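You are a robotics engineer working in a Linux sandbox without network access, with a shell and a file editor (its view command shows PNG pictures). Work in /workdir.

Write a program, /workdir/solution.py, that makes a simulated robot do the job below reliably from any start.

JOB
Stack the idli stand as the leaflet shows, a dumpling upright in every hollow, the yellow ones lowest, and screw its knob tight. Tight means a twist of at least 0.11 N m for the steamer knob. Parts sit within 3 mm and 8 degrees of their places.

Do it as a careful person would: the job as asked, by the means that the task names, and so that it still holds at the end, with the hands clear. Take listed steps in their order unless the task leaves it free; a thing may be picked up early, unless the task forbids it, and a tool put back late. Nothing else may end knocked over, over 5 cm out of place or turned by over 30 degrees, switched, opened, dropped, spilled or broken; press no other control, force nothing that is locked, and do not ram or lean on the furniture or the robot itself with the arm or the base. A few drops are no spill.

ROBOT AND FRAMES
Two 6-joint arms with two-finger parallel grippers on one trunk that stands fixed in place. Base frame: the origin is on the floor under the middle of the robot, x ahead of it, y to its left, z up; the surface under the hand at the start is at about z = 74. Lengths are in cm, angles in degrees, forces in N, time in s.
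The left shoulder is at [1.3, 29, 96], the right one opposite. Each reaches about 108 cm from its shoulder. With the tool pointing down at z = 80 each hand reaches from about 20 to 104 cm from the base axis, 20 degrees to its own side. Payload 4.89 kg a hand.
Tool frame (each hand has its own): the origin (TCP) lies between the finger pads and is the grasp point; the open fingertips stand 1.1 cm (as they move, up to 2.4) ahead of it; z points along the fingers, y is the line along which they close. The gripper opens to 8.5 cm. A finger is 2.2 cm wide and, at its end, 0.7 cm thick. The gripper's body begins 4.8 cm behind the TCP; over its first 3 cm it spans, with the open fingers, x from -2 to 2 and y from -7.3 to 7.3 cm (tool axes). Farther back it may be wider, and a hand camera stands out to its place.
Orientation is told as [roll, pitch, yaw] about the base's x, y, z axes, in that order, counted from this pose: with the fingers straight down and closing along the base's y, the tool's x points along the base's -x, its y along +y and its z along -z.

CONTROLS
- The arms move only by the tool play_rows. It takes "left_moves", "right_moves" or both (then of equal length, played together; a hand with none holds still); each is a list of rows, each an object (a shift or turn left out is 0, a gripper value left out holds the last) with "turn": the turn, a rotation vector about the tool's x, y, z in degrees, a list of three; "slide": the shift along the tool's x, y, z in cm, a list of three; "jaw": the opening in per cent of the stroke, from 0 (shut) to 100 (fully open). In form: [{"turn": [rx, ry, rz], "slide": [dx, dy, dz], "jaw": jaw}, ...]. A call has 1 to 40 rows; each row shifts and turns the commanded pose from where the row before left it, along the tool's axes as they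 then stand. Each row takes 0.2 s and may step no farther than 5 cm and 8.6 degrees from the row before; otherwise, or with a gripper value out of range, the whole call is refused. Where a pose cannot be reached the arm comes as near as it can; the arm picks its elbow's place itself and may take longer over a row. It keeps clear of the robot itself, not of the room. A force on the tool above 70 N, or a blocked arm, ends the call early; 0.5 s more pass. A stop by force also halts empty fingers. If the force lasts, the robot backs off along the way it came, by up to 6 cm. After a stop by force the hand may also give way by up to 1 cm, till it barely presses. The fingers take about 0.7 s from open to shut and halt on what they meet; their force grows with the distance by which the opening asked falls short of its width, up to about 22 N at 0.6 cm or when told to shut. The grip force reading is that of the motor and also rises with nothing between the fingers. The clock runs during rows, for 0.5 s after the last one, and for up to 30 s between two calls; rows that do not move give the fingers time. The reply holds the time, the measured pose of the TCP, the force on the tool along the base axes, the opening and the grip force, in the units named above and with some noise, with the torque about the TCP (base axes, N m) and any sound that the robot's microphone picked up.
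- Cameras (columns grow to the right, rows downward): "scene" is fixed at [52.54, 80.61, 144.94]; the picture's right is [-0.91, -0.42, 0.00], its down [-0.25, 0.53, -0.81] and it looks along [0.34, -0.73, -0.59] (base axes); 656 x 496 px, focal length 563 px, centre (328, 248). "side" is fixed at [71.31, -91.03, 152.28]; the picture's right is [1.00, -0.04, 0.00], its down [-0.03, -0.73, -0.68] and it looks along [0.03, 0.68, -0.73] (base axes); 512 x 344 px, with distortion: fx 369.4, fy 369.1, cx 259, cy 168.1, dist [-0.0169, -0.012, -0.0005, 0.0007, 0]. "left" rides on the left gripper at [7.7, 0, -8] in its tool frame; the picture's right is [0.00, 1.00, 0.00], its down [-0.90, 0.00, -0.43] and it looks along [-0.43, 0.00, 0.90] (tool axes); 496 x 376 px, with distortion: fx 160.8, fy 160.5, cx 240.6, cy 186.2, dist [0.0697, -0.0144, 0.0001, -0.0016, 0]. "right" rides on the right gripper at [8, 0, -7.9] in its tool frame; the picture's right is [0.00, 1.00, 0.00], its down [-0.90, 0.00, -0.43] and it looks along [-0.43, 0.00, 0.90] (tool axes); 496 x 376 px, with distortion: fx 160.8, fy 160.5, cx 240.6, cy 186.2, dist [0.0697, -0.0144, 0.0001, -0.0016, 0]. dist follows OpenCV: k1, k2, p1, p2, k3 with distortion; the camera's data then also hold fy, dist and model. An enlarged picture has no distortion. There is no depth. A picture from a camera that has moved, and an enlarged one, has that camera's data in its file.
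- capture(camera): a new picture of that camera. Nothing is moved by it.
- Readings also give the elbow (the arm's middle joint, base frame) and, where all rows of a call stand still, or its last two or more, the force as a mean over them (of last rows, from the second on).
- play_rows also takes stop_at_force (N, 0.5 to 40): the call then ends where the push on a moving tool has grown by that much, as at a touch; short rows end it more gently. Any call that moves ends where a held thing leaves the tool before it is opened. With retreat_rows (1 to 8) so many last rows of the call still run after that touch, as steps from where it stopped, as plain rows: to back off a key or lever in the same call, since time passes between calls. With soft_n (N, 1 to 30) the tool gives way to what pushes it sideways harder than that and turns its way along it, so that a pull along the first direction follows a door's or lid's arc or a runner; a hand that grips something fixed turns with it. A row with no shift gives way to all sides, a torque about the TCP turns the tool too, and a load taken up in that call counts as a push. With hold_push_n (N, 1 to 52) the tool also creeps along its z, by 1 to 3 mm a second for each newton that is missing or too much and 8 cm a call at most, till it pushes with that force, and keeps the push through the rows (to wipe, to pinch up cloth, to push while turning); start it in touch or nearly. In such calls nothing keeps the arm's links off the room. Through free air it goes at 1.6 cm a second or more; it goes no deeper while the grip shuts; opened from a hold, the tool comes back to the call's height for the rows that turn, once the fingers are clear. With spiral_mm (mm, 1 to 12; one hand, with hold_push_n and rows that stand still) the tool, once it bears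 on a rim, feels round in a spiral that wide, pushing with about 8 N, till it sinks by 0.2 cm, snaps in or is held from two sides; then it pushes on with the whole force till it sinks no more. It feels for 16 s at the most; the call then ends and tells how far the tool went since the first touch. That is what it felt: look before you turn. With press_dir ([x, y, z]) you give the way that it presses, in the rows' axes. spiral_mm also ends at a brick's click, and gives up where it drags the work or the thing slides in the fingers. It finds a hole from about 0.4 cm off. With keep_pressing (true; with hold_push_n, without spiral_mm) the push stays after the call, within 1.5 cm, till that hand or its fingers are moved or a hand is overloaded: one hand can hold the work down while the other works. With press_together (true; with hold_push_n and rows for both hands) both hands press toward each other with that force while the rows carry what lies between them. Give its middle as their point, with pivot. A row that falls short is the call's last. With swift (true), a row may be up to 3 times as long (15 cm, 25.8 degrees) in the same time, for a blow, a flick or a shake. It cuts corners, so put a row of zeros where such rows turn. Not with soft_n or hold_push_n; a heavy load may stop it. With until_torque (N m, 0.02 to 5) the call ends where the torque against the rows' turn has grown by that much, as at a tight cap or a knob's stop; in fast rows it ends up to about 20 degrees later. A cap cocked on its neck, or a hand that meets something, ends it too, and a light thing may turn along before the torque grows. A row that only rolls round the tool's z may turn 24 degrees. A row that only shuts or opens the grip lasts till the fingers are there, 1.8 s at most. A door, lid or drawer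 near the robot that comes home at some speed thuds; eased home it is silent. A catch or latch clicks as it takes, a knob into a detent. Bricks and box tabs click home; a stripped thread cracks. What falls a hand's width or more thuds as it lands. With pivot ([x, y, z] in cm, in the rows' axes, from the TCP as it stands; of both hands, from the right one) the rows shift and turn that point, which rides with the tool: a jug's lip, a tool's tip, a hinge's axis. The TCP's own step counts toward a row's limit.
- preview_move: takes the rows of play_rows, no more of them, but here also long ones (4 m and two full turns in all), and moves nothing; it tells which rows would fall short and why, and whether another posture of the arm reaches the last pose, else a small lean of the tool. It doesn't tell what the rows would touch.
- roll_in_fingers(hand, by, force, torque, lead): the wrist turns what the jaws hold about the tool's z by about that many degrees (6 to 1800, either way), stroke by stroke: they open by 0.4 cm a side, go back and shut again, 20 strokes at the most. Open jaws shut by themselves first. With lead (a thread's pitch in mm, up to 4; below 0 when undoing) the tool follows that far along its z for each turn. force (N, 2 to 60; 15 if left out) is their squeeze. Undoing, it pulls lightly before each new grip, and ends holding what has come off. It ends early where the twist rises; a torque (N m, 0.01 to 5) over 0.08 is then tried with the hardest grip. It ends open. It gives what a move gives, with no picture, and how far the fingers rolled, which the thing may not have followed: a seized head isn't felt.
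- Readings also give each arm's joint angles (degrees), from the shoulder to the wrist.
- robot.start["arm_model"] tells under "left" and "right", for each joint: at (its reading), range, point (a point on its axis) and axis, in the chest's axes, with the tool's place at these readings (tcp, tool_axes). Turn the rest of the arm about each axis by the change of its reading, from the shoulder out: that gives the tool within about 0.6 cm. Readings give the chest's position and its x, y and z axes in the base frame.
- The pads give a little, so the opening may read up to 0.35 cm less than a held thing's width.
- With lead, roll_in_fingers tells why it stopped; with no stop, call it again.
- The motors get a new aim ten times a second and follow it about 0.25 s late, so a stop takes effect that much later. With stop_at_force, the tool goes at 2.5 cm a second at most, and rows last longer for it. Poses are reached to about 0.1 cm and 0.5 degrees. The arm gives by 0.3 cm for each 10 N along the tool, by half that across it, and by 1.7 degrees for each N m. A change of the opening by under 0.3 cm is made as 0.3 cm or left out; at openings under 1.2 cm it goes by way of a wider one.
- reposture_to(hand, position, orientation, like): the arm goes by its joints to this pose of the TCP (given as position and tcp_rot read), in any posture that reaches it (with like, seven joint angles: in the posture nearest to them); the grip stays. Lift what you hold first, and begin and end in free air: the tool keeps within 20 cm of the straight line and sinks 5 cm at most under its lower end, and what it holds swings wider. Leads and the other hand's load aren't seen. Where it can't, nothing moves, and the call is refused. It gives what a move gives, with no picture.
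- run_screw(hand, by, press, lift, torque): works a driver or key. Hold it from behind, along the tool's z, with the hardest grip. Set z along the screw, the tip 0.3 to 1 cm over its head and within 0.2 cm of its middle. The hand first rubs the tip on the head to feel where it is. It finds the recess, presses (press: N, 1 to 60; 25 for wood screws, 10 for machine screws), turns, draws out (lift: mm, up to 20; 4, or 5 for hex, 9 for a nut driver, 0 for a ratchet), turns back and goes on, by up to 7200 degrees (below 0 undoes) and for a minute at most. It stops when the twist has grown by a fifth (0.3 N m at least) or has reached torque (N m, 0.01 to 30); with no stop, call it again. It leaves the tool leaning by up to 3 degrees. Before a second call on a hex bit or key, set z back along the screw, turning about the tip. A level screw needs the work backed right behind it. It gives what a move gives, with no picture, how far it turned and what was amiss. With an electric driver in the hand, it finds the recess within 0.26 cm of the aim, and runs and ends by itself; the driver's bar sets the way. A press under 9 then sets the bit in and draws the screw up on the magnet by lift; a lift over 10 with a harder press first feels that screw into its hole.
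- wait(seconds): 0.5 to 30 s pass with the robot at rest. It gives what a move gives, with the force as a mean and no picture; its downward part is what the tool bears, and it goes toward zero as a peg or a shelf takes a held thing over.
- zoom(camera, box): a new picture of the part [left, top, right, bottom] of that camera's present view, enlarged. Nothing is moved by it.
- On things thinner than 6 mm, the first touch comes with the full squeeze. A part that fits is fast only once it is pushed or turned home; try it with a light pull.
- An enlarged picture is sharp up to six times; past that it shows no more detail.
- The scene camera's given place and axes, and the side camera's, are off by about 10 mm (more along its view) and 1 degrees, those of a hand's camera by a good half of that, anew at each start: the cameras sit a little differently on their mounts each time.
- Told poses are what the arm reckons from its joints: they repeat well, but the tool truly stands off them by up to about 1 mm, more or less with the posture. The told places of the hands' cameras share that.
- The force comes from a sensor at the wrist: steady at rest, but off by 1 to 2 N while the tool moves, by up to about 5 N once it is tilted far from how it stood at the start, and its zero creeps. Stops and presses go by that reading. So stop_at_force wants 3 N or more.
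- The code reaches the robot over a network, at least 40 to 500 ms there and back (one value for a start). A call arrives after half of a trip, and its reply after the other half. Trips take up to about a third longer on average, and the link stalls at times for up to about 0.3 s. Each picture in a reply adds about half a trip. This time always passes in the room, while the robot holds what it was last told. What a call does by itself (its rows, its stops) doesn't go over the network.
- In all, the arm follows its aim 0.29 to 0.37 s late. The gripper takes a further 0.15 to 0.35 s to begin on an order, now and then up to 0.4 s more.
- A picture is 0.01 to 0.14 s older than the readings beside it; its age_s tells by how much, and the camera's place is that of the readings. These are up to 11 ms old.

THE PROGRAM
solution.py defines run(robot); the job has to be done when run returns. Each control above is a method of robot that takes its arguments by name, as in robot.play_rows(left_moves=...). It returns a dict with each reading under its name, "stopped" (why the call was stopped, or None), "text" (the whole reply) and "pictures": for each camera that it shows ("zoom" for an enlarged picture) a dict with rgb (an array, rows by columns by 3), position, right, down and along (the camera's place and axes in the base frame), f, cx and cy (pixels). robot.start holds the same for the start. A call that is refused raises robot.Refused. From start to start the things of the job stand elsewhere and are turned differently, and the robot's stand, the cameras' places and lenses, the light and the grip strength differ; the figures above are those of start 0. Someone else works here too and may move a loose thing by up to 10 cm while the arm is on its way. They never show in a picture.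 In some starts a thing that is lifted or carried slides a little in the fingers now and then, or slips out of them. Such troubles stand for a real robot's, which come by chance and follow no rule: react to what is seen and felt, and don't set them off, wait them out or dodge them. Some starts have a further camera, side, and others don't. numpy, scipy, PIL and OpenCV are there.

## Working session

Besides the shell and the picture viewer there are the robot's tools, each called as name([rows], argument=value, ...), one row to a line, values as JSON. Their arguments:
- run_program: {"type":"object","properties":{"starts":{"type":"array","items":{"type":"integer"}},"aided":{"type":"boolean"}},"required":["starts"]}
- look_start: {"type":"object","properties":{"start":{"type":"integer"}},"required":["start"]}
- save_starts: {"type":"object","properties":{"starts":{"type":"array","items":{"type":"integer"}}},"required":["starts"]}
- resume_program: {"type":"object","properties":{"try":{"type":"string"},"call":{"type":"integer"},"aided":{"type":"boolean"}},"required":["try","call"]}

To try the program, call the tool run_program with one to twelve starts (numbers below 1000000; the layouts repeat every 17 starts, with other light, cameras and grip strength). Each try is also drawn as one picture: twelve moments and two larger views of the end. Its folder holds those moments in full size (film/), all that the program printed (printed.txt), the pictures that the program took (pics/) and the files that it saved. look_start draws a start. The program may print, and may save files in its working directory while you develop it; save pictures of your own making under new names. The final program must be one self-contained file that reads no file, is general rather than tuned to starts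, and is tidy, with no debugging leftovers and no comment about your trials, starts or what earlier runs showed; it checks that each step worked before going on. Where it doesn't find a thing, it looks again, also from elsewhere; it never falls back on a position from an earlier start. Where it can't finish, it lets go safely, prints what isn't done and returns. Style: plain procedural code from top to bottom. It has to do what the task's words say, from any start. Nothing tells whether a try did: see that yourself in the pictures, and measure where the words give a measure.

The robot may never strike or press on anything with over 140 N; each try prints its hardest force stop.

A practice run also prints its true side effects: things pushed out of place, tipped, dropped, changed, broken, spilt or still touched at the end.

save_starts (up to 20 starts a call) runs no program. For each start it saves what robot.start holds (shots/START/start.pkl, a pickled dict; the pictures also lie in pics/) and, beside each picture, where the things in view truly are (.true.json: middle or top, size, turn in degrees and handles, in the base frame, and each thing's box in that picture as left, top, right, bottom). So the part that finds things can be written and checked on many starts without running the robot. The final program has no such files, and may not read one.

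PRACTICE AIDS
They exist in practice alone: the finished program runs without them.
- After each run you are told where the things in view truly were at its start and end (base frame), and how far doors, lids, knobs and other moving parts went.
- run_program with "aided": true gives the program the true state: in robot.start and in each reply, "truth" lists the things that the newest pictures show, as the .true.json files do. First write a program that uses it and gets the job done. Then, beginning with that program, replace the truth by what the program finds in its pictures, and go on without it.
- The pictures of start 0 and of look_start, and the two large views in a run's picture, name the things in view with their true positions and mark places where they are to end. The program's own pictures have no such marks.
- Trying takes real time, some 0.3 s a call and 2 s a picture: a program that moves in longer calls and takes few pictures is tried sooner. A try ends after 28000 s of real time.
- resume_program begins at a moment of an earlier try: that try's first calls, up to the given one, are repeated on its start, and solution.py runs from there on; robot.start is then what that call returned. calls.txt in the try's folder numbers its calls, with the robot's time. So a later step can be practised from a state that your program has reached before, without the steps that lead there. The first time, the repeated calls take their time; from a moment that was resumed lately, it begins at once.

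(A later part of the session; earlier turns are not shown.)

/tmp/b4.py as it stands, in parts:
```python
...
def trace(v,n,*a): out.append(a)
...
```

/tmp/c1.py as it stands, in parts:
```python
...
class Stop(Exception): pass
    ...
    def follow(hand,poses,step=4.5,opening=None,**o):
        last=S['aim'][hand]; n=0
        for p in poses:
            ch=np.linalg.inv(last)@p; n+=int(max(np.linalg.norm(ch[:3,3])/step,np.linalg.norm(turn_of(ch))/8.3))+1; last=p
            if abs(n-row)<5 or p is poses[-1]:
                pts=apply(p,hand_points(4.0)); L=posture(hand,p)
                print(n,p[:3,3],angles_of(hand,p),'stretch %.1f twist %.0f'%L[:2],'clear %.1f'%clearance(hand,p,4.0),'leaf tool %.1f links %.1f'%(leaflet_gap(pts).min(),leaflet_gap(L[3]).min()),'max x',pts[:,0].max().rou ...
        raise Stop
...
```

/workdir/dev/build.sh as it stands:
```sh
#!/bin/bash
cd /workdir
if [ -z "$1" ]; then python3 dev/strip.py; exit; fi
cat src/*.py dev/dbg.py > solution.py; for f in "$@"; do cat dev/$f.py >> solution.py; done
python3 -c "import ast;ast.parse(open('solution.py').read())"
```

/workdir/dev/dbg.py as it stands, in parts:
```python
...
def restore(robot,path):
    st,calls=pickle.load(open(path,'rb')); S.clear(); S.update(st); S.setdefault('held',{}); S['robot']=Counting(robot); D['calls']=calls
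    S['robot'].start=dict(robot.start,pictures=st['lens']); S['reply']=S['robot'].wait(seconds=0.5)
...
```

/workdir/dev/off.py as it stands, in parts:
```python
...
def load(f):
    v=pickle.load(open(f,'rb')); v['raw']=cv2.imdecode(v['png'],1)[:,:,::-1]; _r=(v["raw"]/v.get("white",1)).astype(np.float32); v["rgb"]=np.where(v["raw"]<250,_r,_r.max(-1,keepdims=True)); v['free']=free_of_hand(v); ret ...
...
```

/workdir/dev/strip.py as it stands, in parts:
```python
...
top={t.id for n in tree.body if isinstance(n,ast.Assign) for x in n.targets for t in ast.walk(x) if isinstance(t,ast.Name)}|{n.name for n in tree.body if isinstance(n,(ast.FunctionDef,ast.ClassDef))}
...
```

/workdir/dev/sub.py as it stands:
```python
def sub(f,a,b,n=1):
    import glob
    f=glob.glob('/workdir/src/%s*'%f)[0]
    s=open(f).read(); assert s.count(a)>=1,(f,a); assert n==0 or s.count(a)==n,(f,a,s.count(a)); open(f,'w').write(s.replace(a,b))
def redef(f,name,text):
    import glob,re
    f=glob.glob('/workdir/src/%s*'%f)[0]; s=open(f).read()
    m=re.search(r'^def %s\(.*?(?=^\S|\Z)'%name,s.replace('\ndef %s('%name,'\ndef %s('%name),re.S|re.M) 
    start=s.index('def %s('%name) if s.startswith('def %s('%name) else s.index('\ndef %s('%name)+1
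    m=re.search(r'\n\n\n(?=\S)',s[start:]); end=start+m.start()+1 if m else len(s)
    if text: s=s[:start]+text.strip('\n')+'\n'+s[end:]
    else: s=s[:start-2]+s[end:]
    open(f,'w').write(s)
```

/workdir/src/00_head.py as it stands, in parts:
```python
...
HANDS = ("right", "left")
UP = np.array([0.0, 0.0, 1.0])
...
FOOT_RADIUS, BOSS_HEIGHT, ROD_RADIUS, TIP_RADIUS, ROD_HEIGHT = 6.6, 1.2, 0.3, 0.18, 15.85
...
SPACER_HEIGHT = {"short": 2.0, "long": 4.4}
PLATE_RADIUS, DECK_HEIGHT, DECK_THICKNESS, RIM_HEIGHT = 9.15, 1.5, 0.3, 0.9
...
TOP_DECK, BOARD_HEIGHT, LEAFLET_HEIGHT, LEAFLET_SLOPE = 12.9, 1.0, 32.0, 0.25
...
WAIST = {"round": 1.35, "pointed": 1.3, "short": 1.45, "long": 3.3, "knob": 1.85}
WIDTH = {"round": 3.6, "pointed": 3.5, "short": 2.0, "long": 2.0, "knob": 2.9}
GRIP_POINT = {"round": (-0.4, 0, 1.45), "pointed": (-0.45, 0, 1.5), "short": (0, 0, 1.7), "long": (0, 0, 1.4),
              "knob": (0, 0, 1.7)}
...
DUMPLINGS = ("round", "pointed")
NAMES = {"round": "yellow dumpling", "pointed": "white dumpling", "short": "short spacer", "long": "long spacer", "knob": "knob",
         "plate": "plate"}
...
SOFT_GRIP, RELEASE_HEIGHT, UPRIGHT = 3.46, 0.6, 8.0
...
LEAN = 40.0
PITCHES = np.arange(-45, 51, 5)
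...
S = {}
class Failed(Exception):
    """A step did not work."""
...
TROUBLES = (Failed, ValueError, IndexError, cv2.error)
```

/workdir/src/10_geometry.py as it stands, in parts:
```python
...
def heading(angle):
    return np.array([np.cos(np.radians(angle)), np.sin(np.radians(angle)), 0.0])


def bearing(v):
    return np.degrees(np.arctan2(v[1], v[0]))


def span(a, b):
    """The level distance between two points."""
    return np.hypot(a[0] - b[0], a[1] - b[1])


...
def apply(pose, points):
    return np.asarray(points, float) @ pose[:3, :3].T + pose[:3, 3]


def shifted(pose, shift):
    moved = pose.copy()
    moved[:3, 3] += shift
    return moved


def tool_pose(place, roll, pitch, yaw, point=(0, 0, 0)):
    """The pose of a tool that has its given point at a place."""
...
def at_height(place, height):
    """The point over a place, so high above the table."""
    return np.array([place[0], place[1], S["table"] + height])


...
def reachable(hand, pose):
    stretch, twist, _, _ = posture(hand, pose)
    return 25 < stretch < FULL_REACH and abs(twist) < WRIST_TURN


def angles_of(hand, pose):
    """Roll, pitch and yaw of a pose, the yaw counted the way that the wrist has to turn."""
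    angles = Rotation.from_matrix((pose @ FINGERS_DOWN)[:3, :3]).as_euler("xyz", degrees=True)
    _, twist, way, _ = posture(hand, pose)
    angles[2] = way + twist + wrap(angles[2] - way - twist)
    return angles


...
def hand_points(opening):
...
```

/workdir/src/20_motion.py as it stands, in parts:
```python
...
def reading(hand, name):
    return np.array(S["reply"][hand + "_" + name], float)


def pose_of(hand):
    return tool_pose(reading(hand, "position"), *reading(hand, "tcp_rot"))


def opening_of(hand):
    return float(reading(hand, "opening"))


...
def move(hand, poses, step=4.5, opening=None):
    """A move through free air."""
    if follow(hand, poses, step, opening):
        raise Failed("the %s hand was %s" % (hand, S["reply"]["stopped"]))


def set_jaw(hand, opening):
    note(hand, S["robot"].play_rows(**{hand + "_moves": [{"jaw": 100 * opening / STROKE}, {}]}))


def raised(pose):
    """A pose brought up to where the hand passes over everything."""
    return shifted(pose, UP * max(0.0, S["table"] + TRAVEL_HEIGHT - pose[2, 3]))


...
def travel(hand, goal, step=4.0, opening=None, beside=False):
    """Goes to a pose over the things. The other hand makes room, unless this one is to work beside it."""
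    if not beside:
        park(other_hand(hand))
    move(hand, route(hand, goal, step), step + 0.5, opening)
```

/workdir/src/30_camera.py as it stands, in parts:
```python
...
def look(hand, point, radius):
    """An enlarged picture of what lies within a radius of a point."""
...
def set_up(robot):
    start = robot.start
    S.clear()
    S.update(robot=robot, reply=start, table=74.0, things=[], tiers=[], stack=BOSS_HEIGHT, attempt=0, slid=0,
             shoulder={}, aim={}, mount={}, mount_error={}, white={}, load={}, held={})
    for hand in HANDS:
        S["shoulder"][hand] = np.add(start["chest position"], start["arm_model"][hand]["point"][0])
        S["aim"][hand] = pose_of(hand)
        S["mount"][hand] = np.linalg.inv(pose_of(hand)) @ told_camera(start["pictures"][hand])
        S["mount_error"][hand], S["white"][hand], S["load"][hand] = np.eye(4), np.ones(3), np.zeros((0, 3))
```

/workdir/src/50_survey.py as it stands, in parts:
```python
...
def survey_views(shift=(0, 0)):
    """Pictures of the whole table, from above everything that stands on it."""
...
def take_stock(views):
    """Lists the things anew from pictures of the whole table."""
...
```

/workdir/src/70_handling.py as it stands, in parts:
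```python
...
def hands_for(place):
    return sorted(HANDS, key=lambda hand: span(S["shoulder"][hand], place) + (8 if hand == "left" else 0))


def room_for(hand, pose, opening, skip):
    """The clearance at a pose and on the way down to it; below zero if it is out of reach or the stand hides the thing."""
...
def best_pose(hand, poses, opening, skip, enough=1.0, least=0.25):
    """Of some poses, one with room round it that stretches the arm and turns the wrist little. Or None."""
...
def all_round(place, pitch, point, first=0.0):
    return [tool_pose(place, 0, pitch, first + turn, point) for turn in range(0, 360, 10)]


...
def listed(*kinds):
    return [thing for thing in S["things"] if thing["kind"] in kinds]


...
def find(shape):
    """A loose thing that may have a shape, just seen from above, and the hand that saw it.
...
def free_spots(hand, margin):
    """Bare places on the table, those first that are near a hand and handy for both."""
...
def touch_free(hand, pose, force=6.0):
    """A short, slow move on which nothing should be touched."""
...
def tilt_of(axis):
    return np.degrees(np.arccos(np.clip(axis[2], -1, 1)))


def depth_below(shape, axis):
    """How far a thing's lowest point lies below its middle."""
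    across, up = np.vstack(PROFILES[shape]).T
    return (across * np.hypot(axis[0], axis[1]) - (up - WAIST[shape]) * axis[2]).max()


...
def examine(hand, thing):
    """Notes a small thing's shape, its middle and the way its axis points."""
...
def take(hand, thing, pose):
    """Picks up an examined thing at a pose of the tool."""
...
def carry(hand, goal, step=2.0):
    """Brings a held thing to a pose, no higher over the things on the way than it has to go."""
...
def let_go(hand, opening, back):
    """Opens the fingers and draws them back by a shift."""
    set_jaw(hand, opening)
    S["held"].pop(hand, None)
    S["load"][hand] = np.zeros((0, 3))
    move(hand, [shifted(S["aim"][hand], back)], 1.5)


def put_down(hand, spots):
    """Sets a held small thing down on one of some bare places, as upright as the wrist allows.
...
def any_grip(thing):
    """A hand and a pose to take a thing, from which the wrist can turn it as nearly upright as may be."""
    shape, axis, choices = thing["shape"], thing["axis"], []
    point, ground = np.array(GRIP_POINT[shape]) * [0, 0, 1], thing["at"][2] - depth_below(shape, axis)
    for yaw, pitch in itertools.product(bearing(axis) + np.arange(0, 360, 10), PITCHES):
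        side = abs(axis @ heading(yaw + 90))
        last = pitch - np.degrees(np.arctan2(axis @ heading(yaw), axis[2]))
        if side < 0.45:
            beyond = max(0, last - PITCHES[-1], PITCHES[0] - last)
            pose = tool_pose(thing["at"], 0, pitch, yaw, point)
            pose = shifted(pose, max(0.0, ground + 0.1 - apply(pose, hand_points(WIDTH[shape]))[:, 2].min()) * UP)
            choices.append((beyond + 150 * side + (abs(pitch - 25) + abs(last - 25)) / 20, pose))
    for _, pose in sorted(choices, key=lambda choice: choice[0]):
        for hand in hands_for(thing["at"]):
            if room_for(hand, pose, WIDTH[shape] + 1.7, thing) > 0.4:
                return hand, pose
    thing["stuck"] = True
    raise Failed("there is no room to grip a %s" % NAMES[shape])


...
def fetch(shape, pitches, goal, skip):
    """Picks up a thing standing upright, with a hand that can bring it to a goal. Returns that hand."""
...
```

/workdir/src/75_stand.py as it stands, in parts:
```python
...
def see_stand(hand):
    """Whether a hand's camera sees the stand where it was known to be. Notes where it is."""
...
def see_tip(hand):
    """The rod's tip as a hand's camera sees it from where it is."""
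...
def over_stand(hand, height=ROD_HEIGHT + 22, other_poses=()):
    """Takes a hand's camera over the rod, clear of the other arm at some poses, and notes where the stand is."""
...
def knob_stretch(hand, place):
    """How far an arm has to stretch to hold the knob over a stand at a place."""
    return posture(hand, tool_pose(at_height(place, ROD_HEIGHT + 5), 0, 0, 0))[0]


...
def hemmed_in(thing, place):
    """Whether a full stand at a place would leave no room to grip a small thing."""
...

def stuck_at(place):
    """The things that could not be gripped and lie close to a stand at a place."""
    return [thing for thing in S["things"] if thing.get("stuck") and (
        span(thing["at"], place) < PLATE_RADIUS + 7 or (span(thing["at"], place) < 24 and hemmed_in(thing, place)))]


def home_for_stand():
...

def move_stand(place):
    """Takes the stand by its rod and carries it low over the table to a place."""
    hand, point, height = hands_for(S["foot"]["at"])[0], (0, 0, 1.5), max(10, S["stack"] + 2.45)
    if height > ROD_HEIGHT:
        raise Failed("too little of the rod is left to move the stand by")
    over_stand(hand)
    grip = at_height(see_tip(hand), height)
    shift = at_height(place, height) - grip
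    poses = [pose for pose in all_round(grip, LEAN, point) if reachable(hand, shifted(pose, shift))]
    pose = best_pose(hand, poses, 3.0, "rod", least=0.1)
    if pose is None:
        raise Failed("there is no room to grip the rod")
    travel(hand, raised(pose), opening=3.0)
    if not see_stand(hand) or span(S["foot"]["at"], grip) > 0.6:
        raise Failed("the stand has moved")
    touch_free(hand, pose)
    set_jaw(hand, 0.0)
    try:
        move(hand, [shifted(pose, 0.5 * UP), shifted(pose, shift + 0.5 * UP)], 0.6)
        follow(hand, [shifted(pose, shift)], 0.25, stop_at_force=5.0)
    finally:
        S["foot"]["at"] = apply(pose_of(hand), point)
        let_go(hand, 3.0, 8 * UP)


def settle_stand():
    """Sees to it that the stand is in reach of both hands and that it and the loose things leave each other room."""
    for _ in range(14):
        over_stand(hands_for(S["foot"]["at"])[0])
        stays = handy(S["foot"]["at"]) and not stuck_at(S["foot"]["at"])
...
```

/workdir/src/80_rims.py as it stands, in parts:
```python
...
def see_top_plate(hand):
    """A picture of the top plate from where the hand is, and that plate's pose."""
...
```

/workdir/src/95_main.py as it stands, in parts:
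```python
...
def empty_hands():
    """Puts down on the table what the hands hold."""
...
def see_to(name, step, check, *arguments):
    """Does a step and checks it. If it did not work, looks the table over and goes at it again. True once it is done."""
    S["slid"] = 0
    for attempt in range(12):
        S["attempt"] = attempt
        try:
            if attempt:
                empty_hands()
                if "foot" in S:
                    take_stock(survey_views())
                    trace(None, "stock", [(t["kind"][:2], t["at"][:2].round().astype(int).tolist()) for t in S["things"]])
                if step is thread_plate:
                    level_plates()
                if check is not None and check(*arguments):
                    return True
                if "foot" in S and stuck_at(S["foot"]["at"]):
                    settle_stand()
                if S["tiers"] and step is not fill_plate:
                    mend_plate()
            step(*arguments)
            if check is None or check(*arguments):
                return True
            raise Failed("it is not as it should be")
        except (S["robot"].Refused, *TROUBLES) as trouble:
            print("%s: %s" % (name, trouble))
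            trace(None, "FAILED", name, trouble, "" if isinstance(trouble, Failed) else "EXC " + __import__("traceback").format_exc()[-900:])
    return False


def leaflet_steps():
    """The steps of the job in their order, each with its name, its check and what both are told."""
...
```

```bash
cd /workdir; awk '$2>1270 && $2<1420' runs/061_start196/calls.txt | awk '{printf "%s:%s:%s ", $1,$2,substr($4,1,4)}'; echo; cat runs/061_start196/printed.txt | head -5; grep CHECKPOINT runs/062_start196/log.txt | cut -d' ' -f2,3,5 | tr '\n' ';'
```

```text
608:1272.1:play 609:1272.5:zoom 610:1273.2:zoom 611:1275.9:play 612:1276.3:zoom 613:1279.0:play 614:1279.4:zoom 615:1284.3:play 616:1284.8:zoom 617:1288.9:wait 618:1290.3:wait 619:1293.8:play 620:1297.0:play 621:1297.5:zoom 622:1300.4:play 623:1300.8:zoom 624:1304.6:play 625:1305.0:zoom 626:1308.1:play 627:1308.5:zoom 628:1312.8:play 629:1316.5:play 630:1316.9:zoom 631:1319.8:play 632:1320.2:zoom 633:1322.9:play 634:1323.4:zoom 635:1327.2:play 636:1327.6:zoom 637:1330.7:play 638:1331.1:zoom 639:1334.0:play 640:1334.4:zoom 641:1339.1:play 642:1339.5:zoom 643:1342.1:play 644:1342.5:zoom 645:1345.0:play 646:1345.5:zoom 647:1346.2:zoom 648:1348.4:play 649:1348.8:zoom 650:1349.5:zoom 651:1351.7:play 652:1352.1:zoom 653:1352.8:zoom 654:1354.9:play 655:1355.3:zoom 656:1356.0:zoom 657:1358.9:play 658:1359.3:zoom 659:1362.0:play 660:1362.4:zoom 661:1366.1:play 662:1366.5:zoom 663:1370.5:wait 664:1371.9:wait 665:1375.4:play 666:1378.7:play 667:1379.1:zoom 668:1382.0:play 669:1382.4:zoom 670:1386.0:play 671:1386.4:zoom 672:1389.5:play 673:1389.9:zoom 674:1394.2:play 675:1398.0:play 676:1398.5:zoom 677:1401.4:play 678:1401.8:zoom 679:1404.5:play 680:1404.9:zoom 681:1408.5:play 682:1409.0:zoom 683:1411.8:play 684:1412.2:zoom 685:1415.1:play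 686:1415.5:zoom 687:1419.8:play 
spacer 1: the right hand was stopped in row 16 (right hand): the held thing left the tool; the commanded pose is now the measured one
spacer 2: the right hand was stopped in row 6 (right hand): the held thing left the tool; the commanded pose is now the measured one
spacer 3: there is no room to grip a long spacer
spacer 3: there is no room to grip a long spacer
spacer 3: there is no room to grip a long spacer
c47 t106 finding_the_parts;c50 t118 room_for_the_stand;c83 t192 spacer_1;c85 t195 room_for_the_plates;c121 t273 plate_1;c152 t344 d1p1;c182 t408 d2p1;c212 t468 d3p1;c268 t606 d4p1;c279 t617 full1;c307 t682 spacer_2;c338 t750 plate_2;c368 t809 d1p2;c398 t868 d2p2;c428 t928 d3p2;c459 t993 d4p2;c470 t1004 full2;c559 t1182 spacer_3;c595 t1254 plate_3;c625 t1309 d1p3;c675 t1399 d2p3;c705 t1459 d3p3;c736 t1534 d4p3;c747 t1545 full3;c774 t1597 spacer_4;c806 t1697 knob;c824 t1844 tightening;
```

```bash
cd /workdir; cat > /tmp/e.py <<'E'
exec(open('/workdir/dev/sub.py').read())
sub('30','things=[], tiers=[], stack=BOSS_HEIGHT,','things=[], stuck=[], tiers=[], stack=BOSS_HEIGHT,')
redef('75','stuck_at','''def stuck_at(place):
    """The things that could not be gripped and lie close to a stand at a place."""
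    return [thing for thing in listed("spacer", "knob", "stray", *DUMPLINGS)
            if any(span(thing["at"], spot) < 3 for spot in S["stuck"])
            and (span(thing["at"], place) < PLATE_RADIUS + 7 or (span(thing["at"], place) < 24 and hemmed_in(thing, place)))]
''')
sub('70','''    thing["stuck"] = True
''','''    S["stuck"].append(thing["at"])
''')
E
python3 /tmp/e.py; cat > dev/t10.py <<'E'

def run(robot):
    restore(robot,'/workdir/runs/062_start196/state_full2.pkl'); S.setdefault("stuck",[])
    for hand in HANDS: S["aim"][hand]=pose_of(hand)
    over_stand("right"); see_top_plate("right")
    take_stock(survey_views()); trace(None,"stock",[(t["kind"][:2],t["at"].round(1)[:2]) for t in S["things"] if t["kind"] not in DUMPLINGS])
    steps=leaflet_steps(); steps=steps[[s[0] for s in steps].index("spacer 3"):][:1]
    while steps and see_to(*steps[0]): steps.pop(0)
    print(steps)
E
dev/build.sh full t10
```

```text
(no output)
```

resume_program(try="061_start196", call=616)

```text
start 196: the program ran to its end; ended at 1791 s after 238 calls; force stops 0; side effects: none; picture: runs/063_start196/film.png
truly, at the start (base frame, cm): steamer foot middle [72.4, -12.2, 81.9], turned -83.0 degrees; short spacer middle [62.3, -2.5, 75.0], turned -16.0 degrees; steamer plate middle [72.0, 12.0, 75.2], turned -90.0 degrees; round dumpling middle [99.5, -26.6, 75.5], turned -15.0 degrees; round dumpling middle [81.1, -40.0, 76.5], turned 163.0 degrees; round dumpling middle [98.7, -2.6, 75.5], turned 64.0 degrees; round dumpling middle [89.9, -0.2, 75.5], turned 133.0 degrees; long spacer middle [60.3, -14.5, 76.2], turned -84.0 degrees; steamer plate middle [78.5, 38.1, 75.2], turned -67.0 degrees; pointed dumpling middle [85.0,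 -17.1, 75.8], turned -52.0 degrees; pointed dumpling middle [68.3, -55.6, 75.8], turned -49.0 degrees; pointed dumpling middle [61.9, -40.1, 76.8], turned -15.0 degrees; pointed dumpling middle [71.1, -46.3, 76.8], turned -35.0 degrees; long spacer middle [100.9, -13.8, 76.2], turned -106.0 degrees; steamer plate middle [92.0, 19.0, 75.2], turned -50.0 degrees; pointed dumpling middle [95.5, -32.7, 75.8], turned 6.0 degrees
truly, at the end (base frame, cm): steamer foot middle [76.7, -13.6, 81.9], turned -84.0 degrees; short spacer middle [76.8, -13.6, 76.2], turned -51.0 degrees; steamer plate middle [76.7, -13.5, 77.2], turned -91.0 degrees; round dumpling middle [80.3, -17.2, 77.8], turned -175.0 degrees; round dumpling middle [73.1, -9.7, 77.8], turned -169.0 degrees; round dumpling middle [73.0, -17.3, 77.8], turned 61.0 degrees; round dumpling middle [80.4, -9.8, 77.8], turned -27.0 degrees; long spacer middle [76.8, -13.6, 84.4], turned -159.0 degrees; steamer plate middle [78.5, 38.1, 75.2], turned -67.0 degrees; pointed dumpling middle [80.5, -9.9, 82.8], turned 6.0 degrees; pointed dumpling middle [68.3, -55.6, 75.8], turned -49.0 degrees; pointed dumpling middle [73.1, -9.8, 82.8], turned 125.0 degrees; pointed dumpling middle [71.1, -46.3, 76.8], turned -35.0 degrees; long spacer middle [76.7, -13.6, 79.7], turned -87.0 degrees; steamer plate middle [76.7, -13.5, 81.9], turned -92.0 degrees; pointed dumpling middle [80.3, -17.3, 82.8], turned -155.0 degrees
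spacer 3: there is no room to grip a long spacer
spacer 3: there is no room to grip a long spacer
[]
```

```bash
cd /workdir; grep -vE "top plate| set |carry" runs/063_start196/log.txt | cut -c1-260
```

```text
1 c471 t1286 over 3
2 c473 t1289 stand [-0.57  0.45  0.  ] 0.94
4 c496 t1337 stock [('fo', array([ 71.6, -11.5])), ('pl', array([78.8, 38. ])), ('kn', array([ 93.4, -18.6])), ('st', array([ 61. , -10.9])), ('st', array([77.6, -0.4]))]
5 c502 t1351 rests [ 60.63 -10.39  75.67] [(0.91, 'long', 90, 1.0), (0.57, 'long', 90, 1.0), (0.54, 'long', 90, 2.0)]
7 c502 t1351 FAILED spacer 3 there is no room to grip a long spacer 
8 c526 t1401 stock [('fo', [72, -12]), ('pl', [79, 38]), ('kn', [93, -19]), ('po', [88, -51]), ('po', [68, -56]), ('po', [110, -42]), ('po', [71, -47]), ('st', [77, -1])]
9 c526 t1401 over 3
10 c528 t1405 stand [ 0.04 -0.08  0.  ] 0.94
11 c530 t1408 spacer on -0.05 -0.07
14 c533 t1411 fallen short 0.40 [-2.31 -7.3   0.98] 112.00 -156.64
15 c534 t1411 fallen long 0.38 [-6.96 -1.75  1.82] 72.00 95.06
16 c535 t1411 fallen knob 0.40 [-0.83 -6.99  1.24] 136.00 -9.38
25 c553 t1460 rests [77.64 -0.51 75.67] [(0.8, 'short', 90, 1.0), (0.78, 'short', 90, 1.0), (0.48, 'short', 90, 2.0)]
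27 c555 t1467 sight short [ 0.03  0.03 -0.02] 0.66
28 c559 t1474 squeeze 0 1.84 40.9
30 c565 t1489 put down 45.00 0.23 [66.   12.   73.97]
31 c572 t1508 rests [66.07 11.91 75.67] [(0.84, 'short', 0, 1.4), (0.58, 'short', 90, 1.0), (0.53, 'short', 90, 1.0)]
33 c579 t1527 rests [ 93.51 -18.47  75.67] [(0.71, 'knob', 0, 1.8), (0.56, 'knob', 180, 0.7), (0.54, 'knob', 180, 1.7)]
35 c607 t1592 rests [ 60.73 -10.58  75.67] [(0.92, 'long', 90, 1.0), (0.58, 'long', 90, 2.0), (0.56, 'long', 90, 1.0)]
37 c607 t1592 FAILED spacer 3 there is no room to grip a long spacer 
38 c631 t1642 stock [('fo', [72, -12]), ('pl', [79, 38]), ('kn', [93, -19]), ('po', [88, -51]), ('po', [68, -56]), ('po', [110, -42]), ('po', [71, -46]), ('sp', [66, 12]), ('st', [61, -10])]
39 c631 t1642 over 3
40 c633 t1647 stand [ 0.   -0.01  0.  ] 0.95
41 c635 t1650 spacer on -0.08 -0.10
42 c635 t1650 over 3
43 c637 t1653 stand [-0.03 -0.03  0.  ] 0.95
44 c637 t1653 settle [ 71.64 -11.59  83.07] [ 76.64 -13.59  74.17] []
45 c637 t1653 over 3
46 c639 t1656 stand [0.01 0.01 0.  ] 0.96
47 c640 t1656 tip [-0.03 -0.06  0.  ] 0.52
48 c642 t1659 stand [0.01 0.03 0.  ] 0.63
49 c649 t1678 over 3
50 c651 t1680 stand [0.03 0.1  0.  ] 0.97
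51 c651 t1680 settle [ 76.71 -13.48  83.07] [ 76.71 -13.48  83.07] []
60 c669 t1705 rests [ 60.77 -10.29  75.67] [(0.92, 'long', 90, 1.0), (0.66, 'long', 90, 1.0), (0.65, 'long', 90, 1.0)]
62 c671 t1713 sight long [0.01 0.04 0.  ] 0.79
63 c675 t1721 squeeze 0 1.84 40.8
65 c681 t1736 put down -45.00 0.50 [66.    2.   73.97]
66 c687 t1748 rests [66.33  2.11 75.67] [(0.91, 'long', 0, 3.3), (0.67, 'long', 0, 4.3), (0.62, 'short', 0, 2.4)]
68 c689 t1756 sight long [-0.05 -0.    0.  ] 0.96
69 c693 t1764 squeeze 0 1.89 40.6
71 c696 t1770 stand [-0.04 -0.01  0.  ] 0.67
72 c697 t1770 tip [-0.03 -0.03  0.  ] 0.78
73 c698 t1770 spacer held [0.65 0.66 0.66 0.59 0.52] [-0.1  -0.01  0.  ]
75 c704 t1785 over 3
76 c706 t1787 stand [0.02 0.   0.  ] 0.98
77 c708 t1790 spacer on 0.62 0.45
78 c708 t1790 CHECKPOINT spacer_3
```

```bash
cd /workdir; cat > /tmp/e.py <<'E'
exec(open('/workdir/dev/sub.py').read())
redef('70','any_grip','''def any_grip(thing):
    """A hand and a pose to take a thing, from which the wrist can turn it as nearly upright as may be.

    Either end of a lying spacer may become its top.
    """
    shape, lies, choices = thing["shape"], [(thing["at"], thing["axis"])], []
    point, ground = np.array(GRIP_POINT[shape]) * [0, 0, 1], thing["at"][2] - depth_below(shape, thing["axis"])
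    if shape in SPACER_HEIGHT and tilt_of(thing["axis"]) > UPRIGHT:
        lies.append((thing["at"] + (SPACER_HEIGHT[shape] - 2 * WAIST[shape]) * thing["axis"], -thing["axis"]))
    for (middle, axis), turn, pitch in itertools.product(lies, range(0, 360, 10), PITCHES):
        yaw = bearing(axis) + turn
        side = abs(axis @ heading(yaw + 90))
        last = pitch - np.degrees(np.arctan2(axis @ heading(yaw), axis[2]))
        if side < 0.45:
            beyond = max(0, last - PITCHES[-1], PITCHES[0] - last)
            pose = tool_pose(middle, 0, pitch, yaw, point)
            pose = shifted(pose, max(0.0, ground + 0.1 - apply(pose, hand_points(WIDTH[shape]))[:, 2].min()) * UP)
            choices.append((beyond + 150 * side + (abs(pitch - 25) + abs(last - 25)) / 20, pose, middle, axis))
    for _, pose, middle, axis in sorted(choices, key=lambda choice: choice[0]):
        thing.update(at=middle, axis=axis)
        for hand in hands_for(middle):
            if room_for(hand, pose, WIDTH[shape] + 1.7, thing) > 0.4:
                return hand, pose
    S["stuck"].append(thing["at"])
    raise Failed("there is no room to grip a %s" % NAMES[shape])
''')
E
python3 /tmp/e.py; dev/build.sh full t10
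```

```text
(no output)
```

resume_program(try="061_start196", call=616)

```text
start 196: the program ran to its end; ended at 1726 s after 211 calls; force stops 0; side effects: none; picture: runs/064_start196/film.png
truly, at the start (base frame, cm): steamer foot middle [72.4, -12.2, 81.9], turned -83.0 degrees; short spacer middle [62.3, -2.5, 75.0], turned -16.0 degrees; steamer plate middle [72.0, 12.0, 75.2], turned -90.0 degrees; round dumpling middle [99.5, -26.6, 75.5], turned -15.0 degrees; round dumpling middle [81.1, -40.0, 76.5], turned 163.0 degrees; round dumpling middle [98.7, -2.6, 75.5], turned 64.0 degrees; round dumpling middle [89.9, -0.2, 75.5], turned 133.0 degrees; long spacer middle [60.3, -14.5, 76.2], turned -84.0 degrees; steamer plate middle [78.5, 38.1, 75.2], turned -67.0 degrees; pointed dumpling middle [85.0, -17.1, 75.8], turned -52.0 degrees; pointed dumpling middle [68.3, -55.6, 75.8], turned -49.0 degrees; pointed dumpling middle [61.9, -40.1, 76.8], turned -15.0 degrees; pointed dumpling middle [71.1, -46.3, 76.8], turned -35.0 degrees; long spacer middle [100.9, -13.8, 76.2], turned -106.0 degrees; steamer plate middle [92.0, 19.0, 75.2], turned -50.0 degrees; pointed dumpling middle [95.5, -32.7, 75.8], turned 6.0 degrees
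truly, at the end (base frame, cm): steamer foot middle [75.7, -14.6, 81.9], turned -84.0 degrees; steamer plate middle [75.6, -14.6, 77.2], turned -91.0 degrees; round dumpling middle [79.3, -18.2, 77.8], turned -175.0 degrees; round dumpling middle [72.0, -10.8, 77.8], turned -169.0 degrees; round dumpling middle [79.4, -10.9, 77.8], turned -28.0 degrees; long spacer middle [75.7, -14.6, 84.4], turned -154.0 degrees; steamer plate middle [78.5, 38.1, 75.2], turned -67.0 degrees; pointed dumpling middle [79.5, -10.9, 82.8], turned 6.0 degrees; pointed dumpling middle [68.3, -55.6, 75.8], turned -49.0 degrees; pointed dumpling middle [72.1, -10.8, 82.8], turned 125.0 degrees; pointed dumpling middle [71.1, -46.3, 76.8], turned -35.0 degrees; steamer plate middle [75.7, -14.5, 81.9], turned -92.0 degrees; pointed dumpling middle [79.2, -18.4, 82.8], turned -155.0 degrees; pointed dumpling middle [87.7, -51.2, 75.8], turned 52.0 degrees; pointed dumpling middle [110.7, -42.5, 75.8], turned 11.0 degrees; pointed dumpling middle [72.0, -18.1, 82.8], turned 179.0 degrees
spacer 3: there is no room to grip a long spacer
[]
```

```bash
cd /workdir; grep -vE "top plate| set |carry|over|stand" runs/064_start196/log.txt | cut -c1-220; cat > /tmp/q3.py <<'E'
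exec(open('/workdir/dev/off.py').read())
st,_=pickle.load(open('/workdir/runs/062_start196/state_full2.pkl','rb')); S.update(st); S['stuck']=[]
S['foot']['at']=np.array([71.64,-11.59,74.2]); S['things']=[S['foot']]
for r in (10.5,11,12,13,14):
  for az in (170,90,0):
    out=[]
    for way in (0,30,60,90):
        c=S['foot']['at']+r*heading(az); ax=heading(az+way)
        th={'kind':'spacer','shape':'long','axis':ax,'at':at_height(c+1.1*ax,1.0)}
        try:
            h,p=any_grip(th); a=angles_of(h,p); out.append('%d:p%d'%(way,a[1]))
        except Failed: out.append('%d:--'%way)
    print(r,az,out,flush=True)
E
timeout 500 python3 /tmp/q3.py
```

```text
4 c496 t1335 stock [('fo', array([ 71.7, -11.5])), ('pl', array([78.8, 38. ])), ('kn', array([ 93.4, -18.6])), ('st', array([77.2, -1. ]))]
5 c502 t1350 rests [77.53 -0.44 75.67] [(0.8, 'short', 90, 1.0), (0.79, 'short', 90, 1.0), (0.51, 'short', 90, 1.0)]
7 c504 t1359 sight short [-0.01  0.02  0.  ] 0.80
8 c508 t1366 squeeze 0 1.84 41.4
10 c514 t1381 put down -44.70 0.28 [66.   12.   73.97]
11 c521 t1400 rests [66.1  11.96 75.67] [(0.89, 'short', 0, 1.4), (0.59, 'short', 0, 2.4), (0.55, 'long', 0, 3.3)]
13 c528 t1418 rests [ 93.41 -18.55  75.67] [(0.75, 'knob', 0, 1.8), (0.56, 'knob', 180, 1.7), (0.56, 'knob', 180, 0.7)]
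15 c556 t1480 rests [ 60.85 -10.84  75.67] [(0.91, 'long', 90, 1.0), (0.59, 'long', 90, 1.0), (0.54, 'long', 90, 2.0)]
17 c556 t1480 FAILED spacer 3 there is no room to grip a long spacer 
18 c580 t1530 stock [('fo', [72, -12]), ('pl', [79, 38]), ('kn', [93, -19]), ('po', [88, -51]), ('po', [68, -56]), ('po', [110, -42]), ('po', [71, -46]), ('sp', [66, 12]), ('st', [60, -9])]
21 c584 t1538 spacer on -0.09 -0.09
24 c586 t1541 settle [ 71.65 -11.57  83.07] [ 75.65 -14.57  74.17] []
27 c589 t1544 tip [-0.04 -0.05  0.  ] 0.57
31 c600 t1568 settle [ 75.64 -14.51  83.07] [ 75.64 -14.51  83.07] []
40 c642 t1643 rests [ 60.82 -10.37  75.67] [(0.91, 'long', 90, 1.0), (0.65, 'long', 90, 1.0), (0.63, 'long', 90, 1.0)]
42 c644 t1651 sight long [0.   0.03 0.  ] 0.76
43 c648 t1658 squeeze 0 1.84 40.5
45 c654 t1674 put down -44.90 0.23 [66.    2.   73.97]
46 c660 t1685 rests [66.4   2.08 75.67] [(0.9, 'long', 0, 3.3), (0.65, 'long', 0, 4.3), (0.62, 'short', 0, 2.4)]
48 c662 t1694 sight long [-0.07 -0.01  0.  ] 0.96
49 c666 t1701 squeeze 0 1.84 40.7
52 c670 t1708 tip [-0.04 -0.04  0.  ] 0.81
53 c671 t1708 spacer held [0.52 0.54 0.53 0.49 0.42] [-0.08 -0.01  0.  ]
55 c675 t1715 REPLY play_rows stopped in row 2 (right hand): the force on the tool changed by as muc [] [(1.84, 40.7, [0.8, -0.7, -0.8]), (8.51, 0.1, [1.2, -0.3, 0.4])]
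58 c681 t1725 spacer on 0.55 0.49
59 c681 t1725 CHECKPOINT spacer_3
10.5 170 ['0:p45', '30:p45', '60:--', '90:--']
10.5 90 ['0:p45', '30:p-45', '60:--', '90:--']
10.5 0 ['0:p0', '30:--', '60:--', '90:--']
11 170 ['0:p45', '30:p-45', '60:--', '90:--']
11 90 ['0:p45', '30:p-45', '60:--', '90:--']
11 0 ['0:p0', '30:p-14', '60:--', '90:--']
12 170 ['0:p45', '30:p-45', '60:p-45', '90:--']
12 90 ['0:p45', '30:p-45', '60:p-45', '90:--']
12 0 ['0:p15', '30:p-9', '60:p-14', '90:--']
13 170 ['0:p45', '30:p-45', '60:p-45', '90:p49']
13 90 ['0:p45', '30:p-45', '60:p-45', '90:p49']
13 0 ['0:p10', '30:p-9', '60:p-10', '90:p50']
14 170 ['0:p45', '30:p-45', '60:p-45', '90:p49']
14 90 ['0:p45', '30:p-45', '60:p-45', '90:p49']
14 0 ['0:p10', '30:p-9', '60:p-45', '90:p49']
```

```bash
cd /workdir; cat > /tmp/q4.py <<'E'
exec(open('/workdir/dev/off.py').read())
cv2.setNumThreads(1)
st,_=pickle.load(open('/workdir/runs/062_start196/state_spacer_4.pkl','rb')); S.update(st); S['stuck']=[]
S['foot']['at']=np.array([80,-6,74.2]); S['things']=[S['foot']]; S.pop('board',None)
for az in eval(sys.argv[1]):
  for r in (9.5,10.5,11.5,12.5,14):
    out=[]
    for tilt,way in ((0,0),(180,0),(67,0),(67,45),(67,90),(67,135),(67,180),(90,0),(90,90),(90,180)):
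        c=S['foot']['at']+r*heading(az); ax=np.cos(np.radians(tilt))*UP+np.sin(np.radians(tilt))*heading(az+way)
        th={'kind':'knob','shape':'knob','axis':ax,'at':at_height(c,depth_below('knob',ax))}
        try:
            h,p=any_grip(th); a=angles_of(h,p); out.append('%d/%d:p%d'%(tilt,way,a[1]))
        except Failed: out.append('%d/%d:--'%(tilt,way))
    print(az,r,' '.join(out),flush=True)
E
(timeout 550 python3 /tmp/q4.py "(180,90)" > /tmp/a.txt & timeout 550 python3 /tmp/q4.py "(0,-60)" > /tmp/b.txt; wait); cat /tmp/a.txt /tmp/b.txt
```

```text
180 9.5 0/0:-- 180/0:-- 67/0:-- 67/45:-- 67/90:-- 67/135:-- 67/180:-- 90/0:-- 90/90:-- 90/180:--
180 10.5 0/0:p35 180/0:p49 67/0:p35 67/45:-- 67/90:-- 67/135:-- 67/180:p35 90/0:p45 90/90:-- 90/180:p35
180 11.5 0/0:p29 180/0:p49 67/0:p30 67/45:p50 67/90:-- 67/135:p50 67/180:p30 90/0:p45 90/90:-- 90/180:p30
180 12.5 0/0:p24 180/0:p49 67/0:p24 67/45:p-40 67/90:-- 67/135:p29 67/180:p24 90/0:p45 90/90:-- 90/180:p24
180 14 0/0:p24 180/0:p49 67/0:p24 67/45:p-40 67/90:p40 67/135:p19 67/180:p-10 90/0:p45 90/90:p45 90/180:p-10
90 9.5 0/0:-- 180/0:-- 67/0:-- 67/45:-- 67/90:-- 67/135:-- 67/180:-- 90/0:-- 90/90:-- 90/180:--
90 10.5 0/0:p35 180/0:p49 67/0:p35 67/45:-- 67/90:-- 67/135:-- 67/180:p35 90/0:p45 90/90:-- 90/180:p35
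90 11.5 0/0:p29 180/0:p49 67/0:p30 67/45:p49 67/90:-- 67/135:p50 67/180:p30 90/0:p45 90/90:-- 90/180:p30
90 12.5 0/0:p24 180/0:p49 67/0:p24 67/45:p30 67/90:-- 67/135:p30 67/180:p24 90/0:p45 90/90:-- 90/180:p24
90 14 0/0:p24 180/0:p49 67/0:p24 67/45:p24 67/90:p-40 67/135:p20 67/180:p-9 90/0:p45 90/90:p-45 90/180:p-9
0 9.5 0/0:-- 180/0:-- 67/0:-- 67/45:-- 67/90:-- 67/135:-- 67/180:-- 90/0:-- 90/90:-- 90/180:--
0 10.5 0/0:-- 180/0:-- 67/0:-- 67/45:-- 67/90:-- 67/135:-- 67/180:-- 90/0:-- 90/90:-- 90/180:--
0 11.5 0/0:-- 180/0:-- 67/0:-- 67/45:-- 67/90:-- 67/135:-- 67/180:-- 90/0:-- 90/90:-- 90/180:--
0 12.5 0/0:-- 180/0:-- 67/0:-- 67/45:-- 67/90:-- 67/135:-- 67/180:-- 90/0:-- 90/90:-- 90/180:--
0 14 0/0:-- 180/0:-- 67/0:-- 67/45:-- 67/90:-- 67/135:-- 67/180:-- 90/0:-- 90/90:-- 90/180:--
-60 9.5 0/0:-- 180/0:-- 67/0:-- 67/45:-- 67/90:-- 67/135:-- 67/180:-- 90/0:-- 90/90:-- 90/180:--
-60 10.5 0/0:p-29 180/0:p-35 67/0:p-35 67/45:-- 67/90:-- 67/135:-- 67/180:p-29 90/0:p-35 90/90:-- 90/180:p-29
-60 11.5 0/0:p30 180/0:p50 67/0:p30 67/45:-- 67/90:-- 67/135:p50 67/180:p30 90/0:p45 90/90:-- 90/180:p30
-60 12.5 0/0:p24 180/0:p-45 67/0:p24 67/45:p-20 67/90:-- 67/135:p29 67/180:p24 90/0:p45 90/90:-- 90/180:p24
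-60 14 0/0:p24 180/0:p-45 67/0:p24 67/45:p-14 67/90:p40 67/135:p20 67/180:p-9 90/0:p-40 90/90:p40 90/180:p-9
```

```bash
cd /workdir; cat > /tmp/e.py <<'E'
exec(open('/workdir/dev/sub.py').read())
redef('75','move_stand','''def move_stand(place):
    """Takes the stand by its rod, from straight above if little of that is left, and carries it low to a place."""
    hand, point = hands_for(S["foot"]["at"])[0], (0, 0, 1.5)
    lean, height = (LEAN, max(10, S["stack"] + 2.45)) if S["stack"] < TOP_DECK - 1 else (0, S["stack"] + 1.1)
    if not lean:
        hand = min(HANDS, key=lambda hand: max(knob_stretch(hand, S["foot"]["at"]), knob_stretch(hand, place)))
    over_stand(hand)
    grip = at_height(see_tip(hand), height)
    shift = at_height(place, height) - grip
    poses = [pose for pose in all_round(grip, lean, point) if reachable(hand, shifted(pose, shift))]
    pose = best_pose(hand, poses, 3.0, "rod", least=0.1)
    if pose is None:
        raise Failed("there is no room to grip the rod")
    travel(hand, raised(pose), opening=3.0)
    if not see_stand(hand) or span(S["foot"]["at"], grip) > 0.6:
        raise Failed("the stand has moved")
    touch_free(hand, pose)
    set_jaw(hand, 0.0)
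    trace(look(hand, grip, 3), "rod grip", opening_of(hand), reading(hand, "grasp_force"), reading(hand, "force"))
    try:
        if abs(opening_of(hand) - 2 * ROD_RADIUS) > 0.4:
            raise Failed("the fingers missed the rod")
        move(hand, [shifted(pose, 0.5 * UP), shifted(pose, shift + 0.5 * UP)], 0.6)
        trace(look(hand, grip + shift, 3), "rod carried", opening_of(hand), reading(hand, "grasp_force"), reading(hand, "force"))
        follow(hand, [shifted(pose, shift)], 0.25, stop_at_force=5.0)
    finally:
        S["foot"]["at"] = apply(pose_of(hand), point)
        let_go(hand, 3.0, 8 * UP)
''')
E
python3 /tmp/e.py; cat > dev/t10.py <<'E'

def run(robot):
    restore(robot,'/workdir/runs/051_start144/state_spacer_4.pkl'); S.setdefault("stuck",[])
    print(S["foot"]["at"], [(t["kind"],t["at"]) for t in S["things"]])
    for k,(r,a) in enumerate([(11.2,0),(11.2,90),(11.2,-30),(11.2,30)]):
        try:
            S["attempt"]=1
            for _ in range(4):
                thing,hand=find("knob"); examine(hand,thing)
                if thing["shape"]=="knob": break
            hand,pose=any_grip(thing); take(hand,thing,pose)
            held=S["held"][hand]
            for h in (8,12,16,19):
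                goal=best_pose(hand,all_round(at_height(S["foot"]["at"]+r*heading(a),h),30,held["point"]),4.0,None,least=0.2)
                if goal is not None: break
            carry(hand,goal); let_go(hand,4.2,3*UP)
            trace(look(hand,at_height(S["foot"]["at"]+r*heading(a),1),12),"dropped",r,a,h)
        except TROUBLES as e:
            print(k,e); trace(None,"FAILED",e); empty_hands()
        def grab():
            hand=fetch("knob",(0,),at_height(S["foot"]["at"],ROD_HEIGHT-3),"rod"); put_down(hand,free_spots(hand,5.0))
        if not see_to("grab%d"%k,grab,None): break
E
dev/build.sh full t10; grep -h "rod grip" runs/*/log.txt | head -3
```

```text
(no output)
```

resume_program(try="051_start144", call=786)

```text
start 144: the program ran to its end; ended at 2265 s after 514 calls; force stops 0; side effects: none; picture: runs/065_start144/film.png
truly, at the start (base frame, cm): steamer foot middle [81.9, -1.8, 81.9], turned -87.0 degrees; short spacer middle [59.1, 9.9, 75.0], turned -84.0 degrees; steamer plate middle [72.0, 17.0, 75.2], turned -90.0 degrees; round dumpling middle [70.0, -26.0, 76.5], turned 34.0 degrees; round dumpling middle [66.4, -0.1, 75.5], turned 129.0 degrees; round dumpling middle [80.1, -30.6, 76.5], turned -167.0 degrees; round dumpling middle [71.3, -15.1, 75.5], turned 39.0 degrees; long spacer middle [85.8, -12.1, 76.2], turned -86.0 degrees; steamer plate middle [81.7, 42.9, 75.2], turned -43.0 degrees; pointed dumpling middle [65.2, -43.2, 76.8], turned 128.0 degrees; pointed dumpling middle [96.2, -30.7, 75.8], turned -85.0 degrees; pointed dumpling middle [91.4, -24.7, 75.8], turned -167.0 degrees; pointed dumpling middle [63.5, -15.3, 75.8], turned -32.0 degrees; long spacer middle [95.1, -2.9, 76.2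], turned -179.0 degrees; steamer plate middle [92.0, 24.0, 75.2], turned -50.0 degrees; pointed dumpling middle [92.8, -14.9, 75.8], turned 157.0 degrees
truly, at the end (base frame, cm): steamer foot middle [81.8, -1.9, 81.9], turned -87.0 degrees; short spacer middle [81.8, -1.8, 87.9], turned -15.0 degrees; steamer plate middle [81.8, -1.9, 77.2], turned -89.0 degrees; round dumpling middle [78.1, 1.8, 77.8], turned 74.0 degrees; round dumpling middle [85.6, 1.9, 77.8], turned 110.0 degrees; round dumpling middle [85.5, -5.5, 77.8], turned 23.0 degrees; round dumpling middle [78.1, -5.6, 77.8], turned 51.0 degrees; long spacer middle [81.8, -1.8, 79.7], turned -93.0 degrees; steamer plate middle [81.8, -1.9, 86.6], turned 0.0 degrees; pointed dumpling middle [78.1, -5.6, 87.5], turned 129.0 degrees; pointed dumpling middle [85.5, -5.5, 82.8], turned 64.0 degrees; pointed dumpling middle [78.1, 1.9, 82.8], turned -148.0 degrees; pointed dumpling middle [78.0, -5.5, 82.8], turned -42.0 degrees; long spacer middle [81.8, -1.8, 84.4], turned -163.0 degrees; steamer plate middle [81.8, -1.9, 81.9], turned -90.0 degrees; pointed dumpling middle [85.5, 1.7, 82.8], turned 55.0 degrees
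[81.81 -1.96 87.77] [('foot', array([81.81, -1.96, 87.77])), ('knob', array([104.94, -13.28,  75.67]))]
grab0: there is no room to grip a knob
grab0: there is no room to grip a knob
grab0: there is no room to grip a knob
grab0: there is no room to grip a knob
grab0: there is no room to grip a knob
grab0: there is no room to grip a knob
grab0: there is no room to grip a knob
grab0: there is no room to grip a knob
grab0: there is no room to grip a knob
grab0: there is no room to grip a knob
grab0: there is no room to grip a knob
grab0: there is no room to grip a knob
```

```bash
cd /workdir; grep -vE "top plate| set |carry|over|stand" runs/065_start144/log.txt | cut -c1-220 | head -24
```

```text
1 c781 t1438 rests [ 89.4  -14.46  75.67] [(0.73, 'knob', 67, 1.5), (0.64, 'knob', 67, 1.5), (0.54, 'short', 90, 2.0)]
3 c783 t1447 sight knob [-0.09  0.    0.  ] 0.71
4 c787 t1453 squeeze 0 2.88 25.7
6 c792 t1463 dropped 11.20 0 16
7 c820 t1516 rests [103.95  -6.18  75.67] [(0.6, 'knob', 67, 1.5), (0.58, 'knob', 67, 1.5), (0.48, 'short', 0, 2.4)]
9 c820 t1516 FAILED grab0 there is no room to grip a knob 
10 c844 t1560 stock [('fo', [82, -2]), ('kn', [104, -6])]
19 c862 t1584 rests [103.86  -6.28  75.67] [(0.59, 'knob', 67, 1.5), (0.57, 'knob', 67, 1.5), (0.52, 'short', 0, 2.4)]
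21 c862 t1584 FAILED grab0 there is no room to grip a knob 
22 c886 t1628 stock [('fo', [82, -2]), ('kn', [104, -6])]
31 c904 t1651 rests [103.77  -6.52  75.67] [(0.6, 'knob', 67, 1.5), (0.58, 'knob', 67, 1.5), (0.54, 'short', 0, 2.4)]
33 c904 t1651 FAILED grab0 there is no room to grip a knob 
34 c928 t1696 stock [('fo', [82, -2]), ('kn', [104, -6])]
43 c946 t1719 rests [103.84  -6.41  75.67] [(0.61, 'knob', 67, 1.5), (0.59, 'knob', 67, 1.5), (0.53, 'knob', 67, 1.5)]
45 c946 t1719 FAILED grab0 there is no room to grip a knob 
46 c970 t1762 stock [('fo', [82, -2]), ('kn', [104, -6])]
55 c988 t1786 rests [104.04  -6.35  75.67] [(0.61, 'knob', 67, 1.5), (0.59, 'knob', 67, 1.5), (0.53, 'short', 0, 2.4)]
57 c988 t1786 FAILED grab0 there is no room to grip a knob 
58 c1012 t1829 stock [('fo', [82, -2]), ('kn', [104, -6]), ('st', [103, -6])]
67 c1032 t1854 rests [103.96  -6.42  75.67] [(0.64, 'knob', 67, 1.5), (0.61, 'knob', 67, 1.5), (0.51, 'knob', 67, 1.5)]
69 c1032 t1854 FAILED grab0 there is no room to grip a knob 
70 c1056 t1898 stock [('fo', [82, -2]), ('kn', [104, -6])]
79 c1074 t1922 rests [103.83  -6.35  75.67] [(0.63, 'knob', 67, 1.5), (0.59, 'knob', 67, 1.5), (0.53, 'short', 0, 2.4)]
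81 c1074 t1922 FAILED grab0 there is no room to grip a knob 
```

```bash
cd /workdir; cat > /tmp/q4.py <<'E'
exec(open('/workdir/dev/off.py').read())
cv2.setNumThreads(1)
st,_=pickle.load(open('/workdir/runs/051_start144/state_spacer_4.pkl','rb')); S.update(st); S['stuck']=[]
print(S['leaflet'])
def best_side(th):
    shape,axis=th['shape'],th['axis']; ch=[]
    point, ground = np.array(GRIP_POINT[shape]) * [0, 0, 1], th["at"][2] - depth_below(shape, axis)
    for turn,pitch in itertools.product(range(0,360,10),PITCHES):
        yaw=bearing(axis)+turn; side=abs(axis@heading(yaw+90))
        pose = tool_pose(th['at'], 0, pitch, yaw, point)
        if any(reachable(h,pose) for h in HANDS): ch.append((side,pose))
    for side,pose in sorted(ch,key=lambda c:c[0]):
        pose = shifted(pose, max(0.0, ground + 0.1 - apply(pose, hand_points(WIDTH[shape]))[:, 2].min()) * UP)
        for h in HANDS:
            if room_for(h,pose,WIDTH[shape]+1.7,th)>0.4: return '%.2f'%side
    return ' -- '
S['foot']['at']=np.array(eval(sys.argv[1])); S['things']=[S['foot']]; S.pop('board',None)
print('stand',S['foot']['at'])
for y in (-6,-25):
  for x in (96,100,104,108):
    out=[]
    for way in range(0,180,30):
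        ax=np.cos(np.radians(67))*UP+np.sin(np.radians(67))*heading(way)
        out.append(best_side({'kind':'knob','shape':'knob','axis':ax,'at':at_height((x,y),depth_below('knob',ax))}))
    print(x,y,' '.join(out),flush=True)
E
(timeout 550 python3 /tmp/q4.py "(81.8,-1.9,74.2)" > /tmp/a.txt & timeout 550 python3 /tmp/q4.py "(70,4,74.2)" > /tmp/b.txt; wait); cat /tmp/a.txt /tmp/b.txt
```

```text
(np.float64(109.0), np.float64(-21.0), np.float64(22.75))
stand [81.8 -1.9 74.2]
96 -6 0.92 0.80 0.46 0.00 0.46 0.80
100 -6 0.71 0.31 0.00 0.31 0.71 0.91
104 -6 0.59 0.16 0.16 0.59 0.86 0.86
108 -6  --   --   --   --   --   -- 
96 -25 0.00 0.00 0.00 0.00 0.00 0.00
100 -25 0.00 0.00 0.00 0.16 0.00 0.00
104 -25 0.00 0.00 0.00 0.31 0.31 0.00
108 -25 0.00 0.00 0.16 0.59 0.59 0.16
(np.float64(109.0), np.float64(-21.0), np.float64(22.75))
stand [70.   4.  74.2]
96 -6 0.00 0.00 0.00 0.00 0.31 0.00
100 -6 0.00 0.00 0.00 0.31 0.71 0.31
104 -6 0.16 0.00 0.16 0.59 0.86 0.59
108 -6  --   --   --   --   --   -- 
96 -25 0.00 0.00 0.00 0.00 0.00 0.00
100 -25 0.00 0.00 0.00 0.16 0.00 0.00
104 -25 0.00 0.00 0.00 0.31 0.31 0.00
108 -25 0.00 0.00 0.16 0.59 0.59 0.16
```

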